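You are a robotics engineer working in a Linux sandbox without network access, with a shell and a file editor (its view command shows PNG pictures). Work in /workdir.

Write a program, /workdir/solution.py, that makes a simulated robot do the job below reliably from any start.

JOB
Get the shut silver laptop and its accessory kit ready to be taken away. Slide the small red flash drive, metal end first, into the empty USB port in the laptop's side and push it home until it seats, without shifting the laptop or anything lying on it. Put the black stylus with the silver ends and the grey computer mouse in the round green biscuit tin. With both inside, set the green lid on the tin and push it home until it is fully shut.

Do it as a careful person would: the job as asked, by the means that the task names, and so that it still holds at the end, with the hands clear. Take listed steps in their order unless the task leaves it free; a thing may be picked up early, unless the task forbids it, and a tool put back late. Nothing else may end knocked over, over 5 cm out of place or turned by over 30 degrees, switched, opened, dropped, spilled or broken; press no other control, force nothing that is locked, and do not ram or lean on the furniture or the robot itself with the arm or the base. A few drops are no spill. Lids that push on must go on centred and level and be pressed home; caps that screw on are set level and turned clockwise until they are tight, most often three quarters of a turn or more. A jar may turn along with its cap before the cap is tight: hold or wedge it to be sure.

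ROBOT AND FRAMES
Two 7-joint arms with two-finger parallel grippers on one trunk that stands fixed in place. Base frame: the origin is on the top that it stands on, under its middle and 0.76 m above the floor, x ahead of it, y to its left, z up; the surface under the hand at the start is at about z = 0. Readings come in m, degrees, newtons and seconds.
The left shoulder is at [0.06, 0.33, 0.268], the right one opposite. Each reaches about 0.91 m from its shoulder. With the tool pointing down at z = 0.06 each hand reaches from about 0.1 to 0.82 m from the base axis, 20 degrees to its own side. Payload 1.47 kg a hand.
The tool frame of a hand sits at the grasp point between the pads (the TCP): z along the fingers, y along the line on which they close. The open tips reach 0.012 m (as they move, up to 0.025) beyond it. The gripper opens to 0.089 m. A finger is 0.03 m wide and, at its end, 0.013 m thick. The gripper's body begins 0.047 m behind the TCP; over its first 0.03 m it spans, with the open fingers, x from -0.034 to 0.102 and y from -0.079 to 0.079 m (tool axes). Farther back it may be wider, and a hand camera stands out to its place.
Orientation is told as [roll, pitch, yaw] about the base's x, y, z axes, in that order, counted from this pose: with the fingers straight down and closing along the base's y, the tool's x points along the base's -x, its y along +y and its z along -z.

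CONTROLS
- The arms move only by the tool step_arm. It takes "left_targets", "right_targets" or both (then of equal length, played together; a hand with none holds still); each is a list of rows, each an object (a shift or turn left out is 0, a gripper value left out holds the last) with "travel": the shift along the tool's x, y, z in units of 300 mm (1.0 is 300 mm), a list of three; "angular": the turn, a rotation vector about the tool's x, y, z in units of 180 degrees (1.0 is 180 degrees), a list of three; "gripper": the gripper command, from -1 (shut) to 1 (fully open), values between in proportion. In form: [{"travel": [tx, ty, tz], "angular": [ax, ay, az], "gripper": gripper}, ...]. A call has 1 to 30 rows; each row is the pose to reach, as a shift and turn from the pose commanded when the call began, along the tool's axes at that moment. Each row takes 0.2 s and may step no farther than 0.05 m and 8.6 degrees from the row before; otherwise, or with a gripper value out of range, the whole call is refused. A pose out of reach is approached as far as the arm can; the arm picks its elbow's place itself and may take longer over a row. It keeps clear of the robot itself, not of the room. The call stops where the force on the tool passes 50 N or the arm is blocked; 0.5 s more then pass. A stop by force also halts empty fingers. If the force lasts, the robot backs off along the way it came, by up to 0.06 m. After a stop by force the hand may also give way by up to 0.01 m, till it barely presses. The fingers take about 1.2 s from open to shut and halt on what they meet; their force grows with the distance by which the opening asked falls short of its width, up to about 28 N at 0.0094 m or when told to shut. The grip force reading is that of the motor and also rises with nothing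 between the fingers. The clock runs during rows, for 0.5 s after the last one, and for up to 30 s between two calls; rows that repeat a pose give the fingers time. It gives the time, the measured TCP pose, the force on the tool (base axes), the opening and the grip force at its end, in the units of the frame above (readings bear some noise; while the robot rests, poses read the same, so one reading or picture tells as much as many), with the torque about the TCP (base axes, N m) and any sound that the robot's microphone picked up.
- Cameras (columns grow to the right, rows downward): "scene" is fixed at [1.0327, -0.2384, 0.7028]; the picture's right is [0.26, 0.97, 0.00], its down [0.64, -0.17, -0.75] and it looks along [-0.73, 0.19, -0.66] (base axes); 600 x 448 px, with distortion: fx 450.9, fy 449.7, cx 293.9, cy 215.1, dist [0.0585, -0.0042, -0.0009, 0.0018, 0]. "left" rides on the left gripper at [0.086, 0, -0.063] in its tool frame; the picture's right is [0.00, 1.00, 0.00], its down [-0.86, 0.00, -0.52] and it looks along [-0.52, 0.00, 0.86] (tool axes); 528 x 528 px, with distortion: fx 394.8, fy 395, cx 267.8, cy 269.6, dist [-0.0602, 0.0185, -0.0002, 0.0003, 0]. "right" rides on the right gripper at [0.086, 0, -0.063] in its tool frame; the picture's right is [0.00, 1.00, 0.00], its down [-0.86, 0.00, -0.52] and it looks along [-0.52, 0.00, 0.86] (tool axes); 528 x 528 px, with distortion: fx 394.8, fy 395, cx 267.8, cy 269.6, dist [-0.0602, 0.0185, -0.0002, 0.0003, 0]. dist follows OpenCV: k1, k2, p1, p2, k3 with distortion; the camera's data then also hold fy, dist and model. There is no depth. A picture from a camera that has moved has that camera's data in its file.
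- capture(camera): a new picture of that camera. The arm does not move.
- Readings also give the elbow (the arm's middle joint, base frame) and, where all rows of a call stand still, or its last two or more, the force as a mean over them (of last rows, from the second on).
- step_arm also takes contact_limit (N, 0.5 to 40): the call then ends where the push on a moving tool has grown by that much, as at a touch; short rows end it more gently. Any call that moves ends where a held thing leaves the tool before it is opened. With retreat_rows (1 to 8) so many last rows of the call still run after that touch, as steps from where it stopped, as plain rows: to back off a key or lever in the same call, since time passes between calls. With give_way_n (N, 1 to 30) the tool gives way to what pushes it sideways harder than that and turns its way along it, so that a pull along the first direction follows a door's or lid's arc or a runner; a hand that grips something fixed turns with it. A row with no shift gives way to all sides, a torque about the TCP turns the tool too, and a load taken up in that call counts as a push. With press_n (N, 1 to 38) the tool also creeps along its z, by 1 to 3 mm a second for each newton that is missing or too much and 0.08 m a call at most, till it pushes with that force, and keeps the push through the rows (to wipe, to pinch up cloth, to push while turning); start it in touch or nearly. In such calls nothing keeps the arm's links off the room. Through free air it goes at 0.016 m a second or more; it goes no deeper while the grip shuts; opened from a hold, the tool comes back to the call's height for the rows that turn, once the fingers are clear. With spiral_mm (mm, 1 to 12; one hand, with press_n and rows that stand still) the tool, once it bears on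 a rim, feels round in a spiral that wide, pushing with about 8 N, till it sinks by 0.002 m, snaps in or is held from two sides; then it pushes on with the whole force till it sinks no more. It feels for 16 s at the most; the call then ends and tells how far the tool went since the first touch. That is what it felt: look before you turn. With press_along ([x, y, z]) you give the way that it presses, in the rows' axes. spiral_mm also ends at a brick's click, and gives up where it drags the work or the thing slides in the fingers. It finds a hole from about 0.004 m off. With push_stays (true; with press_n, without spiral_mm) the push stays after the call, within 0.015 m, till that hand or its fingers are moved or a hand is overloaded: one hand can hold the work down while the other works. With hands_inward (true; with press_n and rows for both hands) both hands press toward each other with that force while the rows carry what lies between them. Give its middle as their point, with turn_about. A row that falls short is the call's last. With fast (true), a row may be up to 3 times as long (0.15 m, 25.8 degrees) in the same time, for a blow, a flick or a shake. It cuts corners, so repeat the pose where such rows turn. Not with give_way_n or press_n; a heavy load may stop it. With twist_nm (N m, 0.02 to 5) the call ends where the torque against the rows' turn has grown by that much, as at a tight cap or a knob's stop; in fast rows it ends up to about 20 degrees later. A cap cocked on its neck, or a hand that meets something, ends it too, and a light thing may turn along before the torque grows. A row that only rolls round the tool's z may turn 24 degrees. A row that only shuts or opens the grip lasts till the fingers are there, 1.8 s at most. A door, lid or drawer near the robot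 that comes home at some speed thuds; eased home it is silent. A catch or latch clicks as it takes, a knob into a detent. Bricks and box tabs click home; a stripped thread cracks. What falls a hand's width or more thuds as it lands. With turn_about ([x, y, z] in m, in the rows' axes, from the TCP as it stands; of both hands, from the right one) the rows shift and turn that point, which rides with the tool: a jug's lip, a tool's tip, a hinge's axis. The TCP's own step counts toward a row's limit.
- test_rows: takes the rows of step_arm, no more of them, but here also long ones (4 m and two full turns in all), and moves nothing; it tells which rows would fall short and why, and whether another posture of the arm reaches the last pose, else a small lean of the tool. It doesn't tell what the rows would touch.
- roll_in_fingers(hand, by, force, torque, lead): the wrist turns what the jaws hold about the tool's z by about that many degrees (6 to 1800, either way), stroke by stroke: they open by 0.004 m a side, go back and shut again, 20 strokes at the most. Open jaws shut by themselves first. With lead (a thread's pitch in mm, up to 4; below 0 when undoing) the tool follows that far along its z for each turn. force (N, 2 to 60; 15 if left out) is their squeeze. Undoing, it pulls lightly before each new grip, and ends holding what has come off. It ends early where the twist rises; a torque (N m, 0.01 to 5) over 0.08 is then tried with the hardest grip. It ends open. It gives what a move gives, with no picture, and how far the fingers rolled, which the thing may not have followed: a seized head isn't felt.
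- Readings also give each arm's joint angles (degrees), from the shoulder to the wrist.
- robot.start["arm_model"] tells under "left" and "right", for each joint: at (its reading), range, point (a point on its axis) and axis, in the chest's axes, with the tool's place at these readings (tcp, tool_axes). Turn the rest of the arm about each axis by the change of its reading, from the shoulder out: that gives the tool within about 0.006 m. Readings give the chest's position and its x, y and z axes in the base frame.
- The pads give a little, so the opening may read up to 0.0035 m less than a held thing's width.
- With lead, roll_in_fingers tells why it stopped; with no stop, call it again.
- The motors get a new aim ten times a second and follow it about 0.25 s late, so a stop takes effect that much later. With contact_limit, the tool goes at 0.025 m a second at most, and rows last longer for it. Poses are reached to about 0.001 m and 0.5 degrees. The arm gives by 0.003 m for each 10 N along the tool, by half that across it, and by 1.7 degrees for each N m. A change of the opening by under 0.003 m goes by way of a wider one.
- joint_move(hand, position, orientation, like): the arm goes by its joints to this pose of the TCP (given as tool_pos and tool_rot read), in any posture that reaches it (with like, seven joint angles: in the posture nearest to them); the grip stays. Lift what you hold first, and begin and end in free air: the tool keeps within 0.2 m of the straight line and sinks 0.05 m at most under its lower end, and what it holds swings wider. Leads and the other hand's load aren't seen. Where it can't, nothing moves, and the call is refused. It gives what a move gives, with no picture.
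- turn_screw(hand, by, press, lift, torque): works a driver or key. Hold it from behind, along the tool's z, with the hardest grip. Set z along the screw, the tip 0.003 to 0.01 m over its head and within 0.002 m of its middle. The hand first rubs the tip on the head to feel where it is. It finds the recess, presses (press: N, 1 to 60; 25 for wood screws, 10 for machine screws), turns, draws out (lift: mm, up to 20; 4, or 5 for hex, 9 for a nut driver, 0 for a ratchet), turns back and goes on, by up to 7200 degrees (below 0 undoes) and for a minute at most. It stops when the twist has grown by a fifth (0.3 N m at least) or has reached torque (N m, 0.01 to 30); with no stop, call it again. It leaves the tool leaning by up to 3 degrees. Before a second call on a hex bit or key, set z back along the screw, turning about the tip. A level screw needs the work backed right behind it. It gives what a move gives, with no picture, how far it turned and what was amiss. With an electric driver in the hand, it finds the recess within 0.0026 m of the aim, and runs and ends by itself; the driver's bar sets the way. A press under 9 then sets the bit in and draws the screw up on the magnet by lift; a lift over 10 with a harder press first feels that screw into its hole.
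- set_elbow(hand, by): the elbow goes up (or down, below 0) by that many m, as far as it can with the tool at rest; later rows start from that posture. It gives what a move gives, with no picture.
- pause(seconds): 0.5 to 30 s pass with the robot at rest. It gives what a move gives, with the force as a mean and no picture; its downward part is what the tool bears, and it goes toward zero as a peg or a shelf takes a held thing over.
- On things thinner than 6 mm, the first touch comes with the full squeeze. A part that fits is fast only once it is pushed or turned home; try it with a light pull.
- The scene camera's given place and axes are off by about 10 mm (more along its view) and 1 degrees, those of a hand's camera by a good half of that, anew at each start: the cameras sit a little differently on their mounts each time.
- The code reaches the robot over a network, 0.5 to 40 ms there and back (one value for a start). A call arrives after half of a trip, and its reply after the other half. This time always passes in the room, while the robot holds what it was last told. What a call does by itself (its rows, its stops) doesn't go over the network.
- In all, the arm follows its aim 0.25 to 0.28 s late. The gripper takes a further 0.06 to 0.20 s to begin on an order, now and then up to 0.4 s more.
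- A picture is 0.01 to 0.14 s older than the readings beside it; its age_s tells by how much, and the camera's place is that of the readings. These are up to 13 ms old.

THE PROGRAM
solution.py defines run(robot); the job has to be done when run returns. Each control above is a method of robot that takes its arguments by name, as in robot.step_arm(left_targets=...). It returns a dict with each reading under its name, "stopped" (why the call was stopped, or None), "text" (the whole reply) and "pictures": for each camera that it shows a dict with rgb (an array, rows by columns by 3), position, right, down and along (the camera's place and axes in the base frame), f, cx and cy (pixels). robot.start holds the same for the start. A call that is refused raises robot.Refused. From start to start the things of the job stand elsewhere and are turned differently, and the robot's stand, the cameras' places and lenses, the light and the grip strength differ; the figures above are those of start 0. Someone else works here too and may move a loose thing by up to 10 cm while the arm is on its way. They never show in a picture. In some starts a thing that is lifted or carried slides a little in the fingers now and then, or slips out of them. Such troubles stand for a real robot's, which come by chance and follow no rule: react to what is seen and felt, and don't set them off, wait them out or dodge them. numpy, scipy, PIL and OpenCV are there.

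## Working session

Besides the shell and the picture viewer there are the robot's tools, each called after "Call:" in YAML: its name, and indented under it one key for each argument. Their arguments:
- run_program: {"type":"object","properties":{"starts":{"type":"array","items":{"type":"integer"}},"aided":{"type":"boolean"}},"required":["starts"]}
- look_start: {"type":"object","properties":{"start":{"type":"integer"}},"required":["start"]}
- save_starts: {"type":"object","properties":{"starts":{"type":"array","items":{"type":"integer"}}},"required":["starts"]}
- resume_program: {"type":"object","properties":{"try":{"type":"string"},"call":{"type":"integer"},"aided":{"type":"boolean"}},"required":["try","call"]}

Start 0 reads:
time: 0.0
left_tool_pos: [0.3892, 0.044, 0.2962]
left_tool_rot: [0.0, 0.0, 0.0]
left_ft_force: [-0.3, 1.0, 0.2]
left_torque: [0.0, -0.02, 0.01]
left_grip_width: 0.0888
left_grip_force: 0.1
left_joint angles: [32.5, -8.4, 7.9, 114.8, 1.2, 73.6, -140.0]
left_elbow: [0.0611, 0.3206, 0.5638]
right_tool_pos: [0.3822, -0.2604, 0.3376]
right_tool_rot: [0.0, 0.0, 0.0]
right_ft_force: [0.7, -0.2, 0.1]
right_torque: [0.0, -0.02, -0.01]
right_grip_width: 0.0888
right_grip_force: 0.1
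right_joint angles: [73.8, -43.8, -41.0, 124.3, -27.1, 91.4, -139.0]
right_elbow: [0.0408, -0.5085, 0.5071]
chest position: [0.0, -0.0, 0.268]
chest axes: [[1.0, -0.0002, 0.0], [0.0002, 1.0, 0.0], [0.0, 0.0, 1.0]]
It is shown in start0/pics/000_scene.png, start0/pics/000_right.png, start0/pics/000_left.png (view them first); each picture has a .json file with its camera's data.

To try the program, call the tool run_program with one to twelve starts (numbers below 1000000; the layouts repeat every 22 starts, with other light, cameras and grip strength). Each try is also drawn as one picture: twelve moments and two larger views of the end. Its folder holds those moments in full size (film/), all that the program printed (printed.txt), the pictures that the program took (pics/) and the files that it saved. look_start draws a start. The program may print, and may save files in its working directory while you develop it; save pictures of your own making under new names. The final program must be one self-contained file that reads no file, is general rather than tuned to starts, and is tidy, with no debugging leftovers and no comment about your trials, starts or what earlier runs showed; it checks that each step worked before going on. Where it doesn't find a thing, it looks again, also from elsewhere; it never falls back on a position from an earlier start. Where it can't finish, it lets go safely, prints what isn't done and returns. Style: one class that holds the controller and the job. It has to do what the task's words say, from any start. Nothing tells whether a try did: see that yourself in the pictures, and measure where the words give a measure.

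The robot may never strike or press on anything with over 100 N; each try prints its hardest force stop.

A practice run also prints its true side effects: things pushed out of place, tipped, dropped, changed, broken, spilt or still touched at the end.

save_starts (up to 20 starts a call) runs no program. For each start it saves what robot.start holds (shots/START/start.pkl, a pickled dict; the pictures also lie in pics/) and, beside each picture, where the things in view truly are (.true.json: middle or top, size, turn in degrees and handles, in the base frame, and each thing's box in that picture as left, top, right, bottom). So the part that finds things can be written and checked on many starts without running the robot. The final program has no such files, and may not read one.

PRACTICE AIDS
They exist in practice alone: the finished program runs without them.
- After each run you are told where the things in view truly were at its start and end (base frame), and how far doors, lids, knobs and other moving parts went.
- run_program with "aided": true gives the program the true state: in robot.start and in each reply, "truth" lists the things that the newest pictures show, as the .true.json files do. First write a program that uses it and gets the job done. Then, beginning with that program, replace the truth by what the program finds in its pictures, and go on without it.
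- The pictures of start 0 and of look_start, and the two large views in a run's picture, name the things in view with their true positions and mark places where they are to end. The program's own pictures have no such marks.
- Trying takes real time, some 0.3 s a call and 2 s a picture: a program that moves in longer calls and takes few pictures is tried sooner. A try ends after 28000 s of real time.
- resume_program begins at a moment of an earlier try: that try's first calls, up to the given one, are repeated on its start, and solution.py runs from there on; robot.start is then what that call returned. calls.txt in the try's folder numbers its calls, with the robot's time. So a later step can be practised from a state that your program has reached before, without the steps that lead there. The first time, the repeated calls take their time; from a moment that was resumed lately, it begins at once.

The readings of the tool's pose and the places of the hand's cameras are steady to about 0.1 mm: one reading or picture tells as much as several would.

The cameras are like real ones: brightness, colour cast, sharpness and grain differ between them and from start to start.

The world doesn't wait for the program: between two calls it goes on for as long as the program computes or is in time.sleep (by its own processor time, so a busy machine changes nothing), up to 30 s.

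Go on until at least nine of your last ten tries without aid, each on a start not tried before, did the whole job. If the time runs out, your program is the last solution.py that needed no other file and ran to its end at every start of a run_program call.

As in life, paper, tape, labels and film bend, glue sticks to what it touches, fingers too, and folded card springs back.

```bash
cd /workdir; ls -laR . | head -50; cat start0/pics/*.json; nproc; free -g; python3 -c "import cv2, scipy, numpy; print(cv2.__version__, scipy.__version__, numpy.__version__)"; pip list 2>/dev/null
```

```text
.:
total 16
drwxr-xr-x  4 agent agent 4096 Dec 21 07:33 .
drwxr-xr-x 22 root  root  4096 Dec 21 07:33 ..
drwxr-xr-x  2 agent agent 4096 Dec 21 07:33 pics
drwxr-xr-x  3 agent agent 4096 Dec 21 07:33 start0

./pics:
total 8
drwxr-xr-x 2 agent agent 4096 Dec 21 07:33 .
drwxr-xr-x 4 agent agent 4096 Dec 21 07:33 ..

./start0:
total 12
drwxr-xr-x 3 agent agent 4096 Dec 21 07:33 .
drwxr-xr-x 4 agent agent 4096 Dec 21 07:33 ..
drwxr-xr-x 2 agent agent 4096 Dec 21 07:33 pics

./start0/pics:
total 1024
drwxr-xr-x 2 agent agent   4096 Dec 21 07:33 .
drwxr-xr-x 3 agent agent   4096 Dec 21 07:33 ..
-rw-r--r-- 1 agent agent    274 Jan  1  1970 000_left.json
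-rw-r--r-- 1 agent agent 317472 Jan  1  1970 000_left.png
-rw-r--r-- 1 agent agent    275 Jan  1  1970 000_right.json
-rw-r--r-- 1 agent agent 321791 Jan  1  1970 000_right.png
-rw-r--r-- 1 agent agent    276 Jan  1  1970 000_scene.json
-rw-r--r-- 1 agent agent 381837 Jan  1  1970 000_scene.png
{"position": [0.3032, 0.0442, 0.3591], "right": [-0.0009, 1.0, 0.0011], "down": [0.8555, 0.0003, 0.5178], "along": [0.5178, 0.0014, -0.8555], "f": 394.8, "cx": 267.8, "cy": 269.6, "fy": 395.0, "dist": [-0.0602, 0.0185, -0.0002, 0.0003, 0], "model": "radial", "age_s": 0.122}{"position": [0.2953, -0.2608, 0.4007], "right": [-0.0012, 1.0, 0.0013], "down": [0.8552, 0.0004, 0.5182], "along": [0.5183, 0.0018, -0.8552], "f": 394.8, "cx": 267.8, "cy": 269.6, "fy": 395.0, "dist": [-0.0602, 0.0185, -0.0002, 0.0003, 0], "model": "radial", "age_s": 0.127}{"position": [1.0327, -0.2384, 0.7028], "right": [0.2596, 0.9657, 0.0], "down": [0.6377, -0.1714, -0.751], "along": [-0.7252, 0.1949, -0.6604], "f": 450.9, "cx": 293.9, "cy": 215.1, "fy": 449.7, "dist": [0.0585, -0.0042, -0.0009, 0.0018, 0], "model": "radial", "age_s": 0.113}2
               total        used        free      shared  buff/cache   available
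Mem:               3           0           3           0           0           3
Swap:              0           0           0
4.12.0 1.16.1 2.3.5
```

View /workdir/start0/pics/000_scene.png

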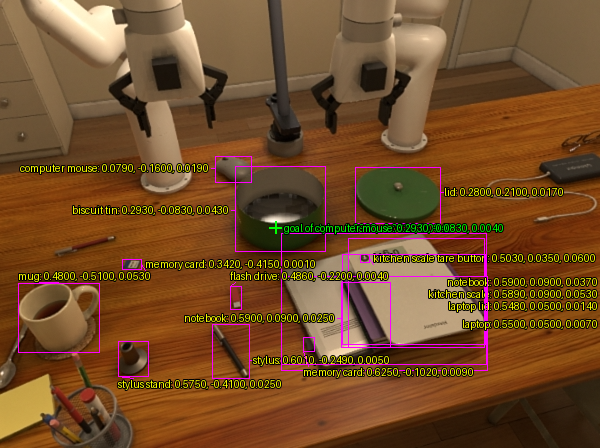

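View /workdir/start0/pics/000_left.png

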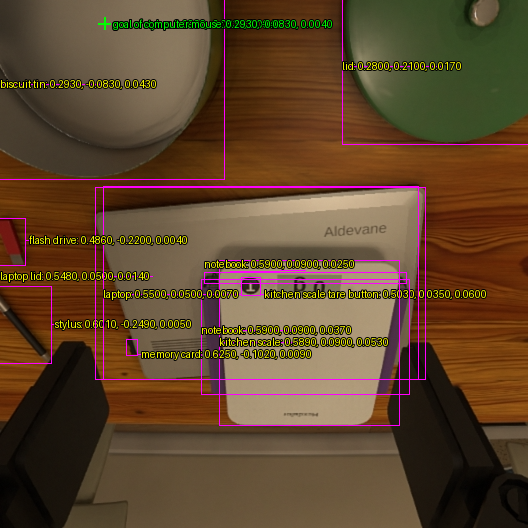

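View /workdir/start0/pics/000_right.png

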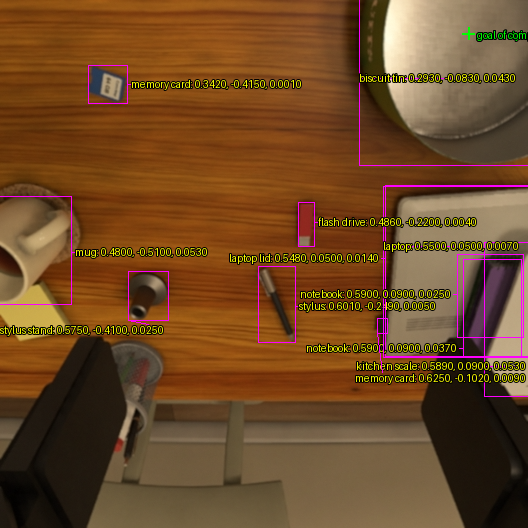

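Call:
save_starts:
  starts: [0,1,2,3,4,5,6,7,8,9,10,11,12,13,14,15,16,17,18,19]

```text
shots/0: start.pkl, pics/000_scene.true.json, pics/000_right.true.json, pics/000_left.true.json
shots/1: start.pkl, pics/000_scene.true.json, pics/000_right.true.json, pics/000_left.true.json
shots/2: start.pkl, pics/000_scene.true.json, pics/000_right.true.json, pics/000_left.true.json
shots/3: start.pkl, pics/000_scene.true.json, pics/000_right.true.json, pics/000_left.true.json
shots/4: start.pkl, pics/000_scene.true.json, pics/000_right.true.json, pics/000_left.true.json
shots/5: start.pkl, pics/000_scene.true.json, pics/000_right.true.json, pics/000_left.true.json
shots/6: start.pkl, pics/000_scene.true.json, pics/000_right.true.json, pics/000_left.true.json
shots/7: start.pkl, pics/000_scene.true.json, pics/000_right.true.json, pics/000_left.true.json
shots/8: start.pkl, pics/000_scene.true.json, pics/000_right.true.json, pics/000_left.true.json
shots/9: start.pkl, pics/000_scene.true.json, pics/000_right.true.json, pics/000_left.true.json
shots/10: start.pkl, pics/000_scene.true.json, pics/000_right.true.json, pics/000_left.true.json
shots/11: start.pkl, pics/000_scene.true.json, pics/000_right.true.json, pics/000_left.true.json
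shots/12: start.pkl, pics/000_scene.true.json, pics/000_right.true.json, pics/000_left.true.json
shots/13: start.pkl, pics/000_scene.true.json, pics/000_right.true.json, pics/000_left.true.json
shots/14: start.pkl, pics/000_scene.true.json, pics/000_right.true.json, pics/000_left.true.json
shots/15: start.pkl, pics/000_scene.true.json, pics/000_right.true.json, pics/000_left.true.json
shots/16: start.pkl, pics/000_scene.true.json, pics/000_right.true.json, pics/000_left.true.json
shots/17: start.pkl, pics/000_scene.true.json, pics/000_right.true.json, pics/000_left.true.json
shots/18: start.pkl, pics/000_scene.true.json, pics/000_right.true.json, pics/000_left.true.json
shots/19: start.pkl, pics/000_scene.true.json, pics/000_right.true.json, pics/000_left.true.json
```

Call:
save_starts:
  starts: [20,21]

```text
shots/20: start.pkl, pics/000_scene.true.json, pics/000_right.true.json, pics/000_left.true.json
shots/21: start.pkl, pics/000_scene.true.json, pics/000_right.true.json, pics/000_left.true.json
```

```bash
cd /workdir; ls shots/0 shots/0/pics; cat shots/0/pics/000_scene.true.json; echo; python3 -c "
import pickle
d=pickle.load(open('shots/0/start.pkl','rb'))
for k,v in d.items():
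    if k=='pictures':
        for c,p in v.items(): print(c,{a:(b if a!='rgb' else b.shape) for a,b in p.items()})
    else: print(k,repr(v))
"
```

```text
shots/0:
pics
start.pkl

shots/0/pics:
000_left.json
000_left.png
000_left.true.json
000_right.json
000_right.png
000_right.true.json
000_scene.json
000_scene.png
000_scene.true.json
{"time_s": 0.0, "things": [{"name": "stylus", "centre": [0.601, -0.249, 0.005], "size": [0.122, 0.014, 0.009], "yaw": -160.0, "tilt": 3, "foot_top_z": [0.0, 0.01], "box": [212, 324, 249, 378]}, {"name": "tin", "top": [0.293, -0.083, 0.004], "size": [0.143, 0.143], "yaw": -11.0}, {"name": "computer mouse", "centre": [0.079, -0.16, 0.019], "size": [0.063, 0.112, 0.038], "yaw": 124.0, "tilt": 0, "foot_top_z": [0.0, 0.038], "box": [215, 156, 251, 182]}, {"name": "biscuit tin", "centre": [0.293, -0.083, 0.043], "size": [0.196, 0.196, 0.085], "yaw": -11.0, "tilt": 0, "foot_top_z": [0.0, 0.085], "box": [235, 166, 325, 251]}, {"name": "kitchen scale tare button", "centre": [0.503, 0.035, 0.06], "handles": [[0.503, 0.035, 0.062]], "moves": "slides", "axis": [0.03, 0.0, -1.0], "now": -0.0, "shut_open": [0.0, 0.002], "box": [360, 254, 369, 262]}, {"name": "kitchen scale", "centre": [0.589, 0.09, 0.053], "size": [0.17, 0.22, 0.018], "yaw": -90.0, "tilt": 2, "foot_top_z": [0.04, 0.066], "box": [348, 238, 484, 347]}, {"name": "laptop lid", "centre": [0.548, 0.05, 0.014], "handles": [[0.436, 0.04, 0.01]], "moves": "turns", "axis": [-0.09, 1.0, 0.0], "pivot": [0.66, 0.059, 0.009], "now": -0.0, "shut_open": [0.0, 105.0], "box": [281, 233, 486, 364]}, {"name": "notebook", "centre": [0.59, 0.09, 0.037], "size": [0.155, 0.21, 0.013], "yaw": 0.0, "tilt": 2, "foot_top_z": [0.028, 0.047], "box": [342, 254, 485, 344]}, {"name": "laptop", "centre": [0.55, 0.05,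 0.007], "size": [0.325, 0.227, 0.014], "yaw": -85.0, "tilt": 0, "foot_top_z": [0.0, 0.015], "box": [281, 276, 487, 370]}, {"name": "notebook", "centre": [0.59, 0.09, 0.025], "size": [0.155, 0.21, 0.013], "yaw": 0.0, "tilt": 2, "foot_top_z": [0.015, 0.034], "box": [341, 282, 390, 347]}, {"name": "lid", "centre": [0.28, 0.21, 0.017], "size": [0.202, 0.202, 0.034], "yaw": -90.0, "tilt": 0, "foot_top_z": [0.0, 0.034], "handles": [[0.28, 0.21, 0.029]], "box": [355, 167, 440, 223]}, {"name": "flash drive", "centre": [0.486, -0.22, 0.004], "size": [0.015, 0.007, 0.052], "yaw": -90.0, "tilt": 90, "foot_top_z": [0.0, 0.007], "box": [230, 286, 241, 309]}, {"name": "memory card", "centre": [0.342, -0.415, 0.001], "size": [0.024, 0.002, 0.032], "yaw": -20.0, "tilt": 90, "foot_top_z": [0.0, 0.002], "box": [122, 259, 141, 269]}, {"name": "memory card", "centre": [0.625, -0.102, 0.009], "size": [0.024, 0.002, 0.032], "yaw": 5.0, "tilt": 90, "foot_top_z": [0.008, 0.01], "box": [303, 337, 314, 351]}, {"name": "mug", "centre": [0.48, -0.51, 0.053], "size": [0.116, 0.078, 0.095], "yaw": 115.0, "tilt": 0, "foot_top_z": [0.006, 0.101], "handles": [[0.457, -0.461, 0.061]], "box": [18, 283, 99, 352]}, {"name": "stylus stand", "centre": [0.575, -0.41, 0.025], "size": [0.048, 0.048, 0.05], "yaw": -90.0, "tilt": 0, "foot_top_z": [0.0, 0.05], "box": [118, 341, 148, 376]}]}
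stopped None
text 'time: 0.0\nleft_tool_pos: [0.3892, 0.044, 0.2962]\nleft_tool_rot: [0.0, 0.0, 0.0]\nleft_ft_force: [-0.3, 1.0, 0.2]\nleft_torque: [0.0, -0.02, 0.01]\nleft_grip_width: 0.0888\nleft_grip_force: 0.1\nleft_joint angles: [32.5, -8.4, 7.9, 114.8, 1.2, 73.6, -140.0]\nleft_elbow: [0.0611, 0.3206, 0.5638]\nright_tool_pos: [0.3822, -0.2604, 0.3376]\nright_tool_rot: [0.0, 0.0, 0.0]\nright_ft_force: [0.7, -0.2, 0.1]\nright_torque: [0.0, -0.02, -0.01]\nright_grip_width: 0.0888\nright_grip_force: 0.1\nright_joint angles: [73.8, -43.8, -41.0, 124.3, -27.1, 91.4, -139.0]\nright_elbow: [0.0408, -0.5085, 0.5071]\nchest position: [0.0, -0.0, 0.268]\nchest axes: [[1.0, -0.0002, 0.0], [0.0002, 1.0, 0.0], [0.0, 0.0, 1.0]]'
time 0.0
left_tool_pos [0.3892, 0.044, 0.2962]
left_tool_rot [0.0, 0.0, 0.0]
left_ft_force [-0.3, 1.0, 0.2]
left_torque [0.0, -0.02, 0.01]
left_grip_width 0.0888
left_grip_force 0.1
left_joint angles [32.5, -8.4, 7.9, 114.8, 1.2, 73.6, -140.0]
left_elbow [0.0611, 0.3206, 0.5638]
right_tool_pos [0.3822, -0.2604, 0.3376]
right_tool_rot [0.0, 0.0, 0.0]
right_ft_force [0.7, -0.2, 0.1]
right_torque [0.0, -0.02, -0.01]
right_grip_width 0.0888
right_grip_force 0.1
right_joint angles [73.8, -43.8, -41.0, 124.3, -27.1, 91.4, -139.0]
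right_elbow [0.0408, -0.5085, 0.5071]
chest position [0.0, -0.0, 0.268]
chest axes [[1.0, -0.0002, 0.0], [0.0002, 1.0, 0.0], [0.0, 0.0, 1.0]]
scene {'position': array([ 1.0327, -0.2384,  0.7028]), 'right': array([0.2596, 0.9657, 0.    ]), 'down': array([ 0.6377, -0.1714, -0.751 ]), 'along': array([-0.7252,  0.1949, -0.6604]), 'f': 450.9, 'cx': 293.9, 'cy': 215.1, 'fy': 449.7, 'dist': array([ 0.0585, -0.0042, -0.0009,  0.0018,  0.    ]), 'model': 'radial', 'age_s': 0.113, 'rgb': (448, 600, 3)}
right {'position': array([ 0.2953, -0.2608,  0.4007]), 'right': array([-0.0012,  1.    ,  0.0013]), 'down': array([8.552e-01, 4.000e-04, 5.182e-01]), 'along': array([ 0.5183,  0.0018, -0.8552]), 'f': 394.8, 'cx': 267.8, 'cy': 269.6, 'fy': 395.0, 'dist': array([-0.0602,  0.0185, -0.0002,  0.0003,  0.    ]), 'model': 'radial', 'age_s': 0.127, 'rgb': (528, 528, 3)}
left {'position': array([0.3032, 0.0442, 0.3591]), 'right': array([-9.0e-04,  1.0e+00,  1.1e-03]), 'down': array([8.555e-01, 3.000e-04, 5.178e-01]), 'along': array([ 0.5178,  0.0014, -0.8555]), 'f': 394.8, 'cx': 267.8, 'cy': 269.6, 'fy': 395.0, 'dist': array([-0.0602,  0.0185, -0.0002,  0.0003,  0.    ]), 'model': 'radial', 'age_s': 0.122, 'rgb': (528, 528, 3)}
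arm_model {'left': {'at': [32.52, -8.42, 7.88, 114.77, 1.2, 73.57, -140.04], 'range': [[-175.0, 175.0], [-116.0, 118.0], [-175.0, 175.0], [-3.0, 181.0], [-175.0, 175.0], [-95.0, 178.0], [-175.0, 175.0]], 'point': [[0.06, 0.33, 0.0], [0.06, 0.33, 0.0], [0.0238, 0.3531, 0.2899], [0.0633, 0.3193, 0.2975], [0.3309, 0.093, 0.2749], [0.3309, 0.093, 0.2749], [0.3891, 0.0442, 0.1779]], 'axis': [[0.0, 0.0, -1.0], [0.5376, 0.8432, 0.0], [0.1235, -0.0787, -0.9892], [0.6468, 0.7624, 0.0201], [-0.7351, 0.6162, 0.2828], [0.6424, 0.7664, 0.0], [0.0, 0.0, 1.0]], 'slides': [False, False, False, False, False, False, False], 'tcp': [0.3891, 0.0441, 0.0281], 'tool_axes': [[-1.0, 0.0002, 0.0], [0.0002, 1.0, 0.0], [0.0, 0.0, -1.0]]}, 'right': {'at': [73.85, -43.85, -41.04, 124.3, -27.08, 91.41, -139.01], 'range': [[-175.0, 175.0], [-116.0, 118.0], [-175.0, 175.0], [-3.0, 181.0], [-175.0, 175.0], [-95.0, 178.0], [-175.0, 175.0]], 'point': [[0.06, -0.33, 0.0], [0.06, -0.33, 0.0], [0.0035, -0.525, 0.2113], [0.0446, -0.5071, 0.2388], [0.3249, -0.3103, 0.3164], [0.3249, -0.3103, 0.3164], [0.3823, -0.2604, 0.2195]], 'axis': [[0.0, 0.0, 1.0], [-0.9605, 0.2782, 0.0], [-0.1927, -0.6654, 0.7212], [-0.5928, 0.6646, 0.4549], [0.7546, 0.6557, 0.0252], [-0.6559, 0.7548, -0.0003], [0.0006, 0.0002, -1.0]], 'slides': [False, False, False, False, False, False, False], 'tcp': [0.3824, -0.2604, 0.0697], 'tool_axes': [[-1.0, 0.0, -0.0006], [0.0, 1.0, 0.0002], [0.0006, 0.0002, -1.0]]}}
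```

```bash
cd /workdir; mkdir -p dev; python3 -c "
import pickle, numpy as np, cv2
ims=[]
for s in range(22):
    d=pickle.load(open(f'shots/{s}/start.pkl','rb'))
    im=d['pictures']['scene']['rgb'][...,::-1].copy()
    cv2.putText(im,str(s),(5,25),0,0.9,(0,255,255),2)
    ims.append(im)
ims+= [np.zeros_like(ims[0])]*2
for k in range(4):
    g=ims[k*6:k*6+6]
    cv2.imwrite(f'dev/scenes{k}.png',np.vstack([np.hstack(g[:3]),np.hstack(g[3:])]))
"
```

```text
(no output)
```

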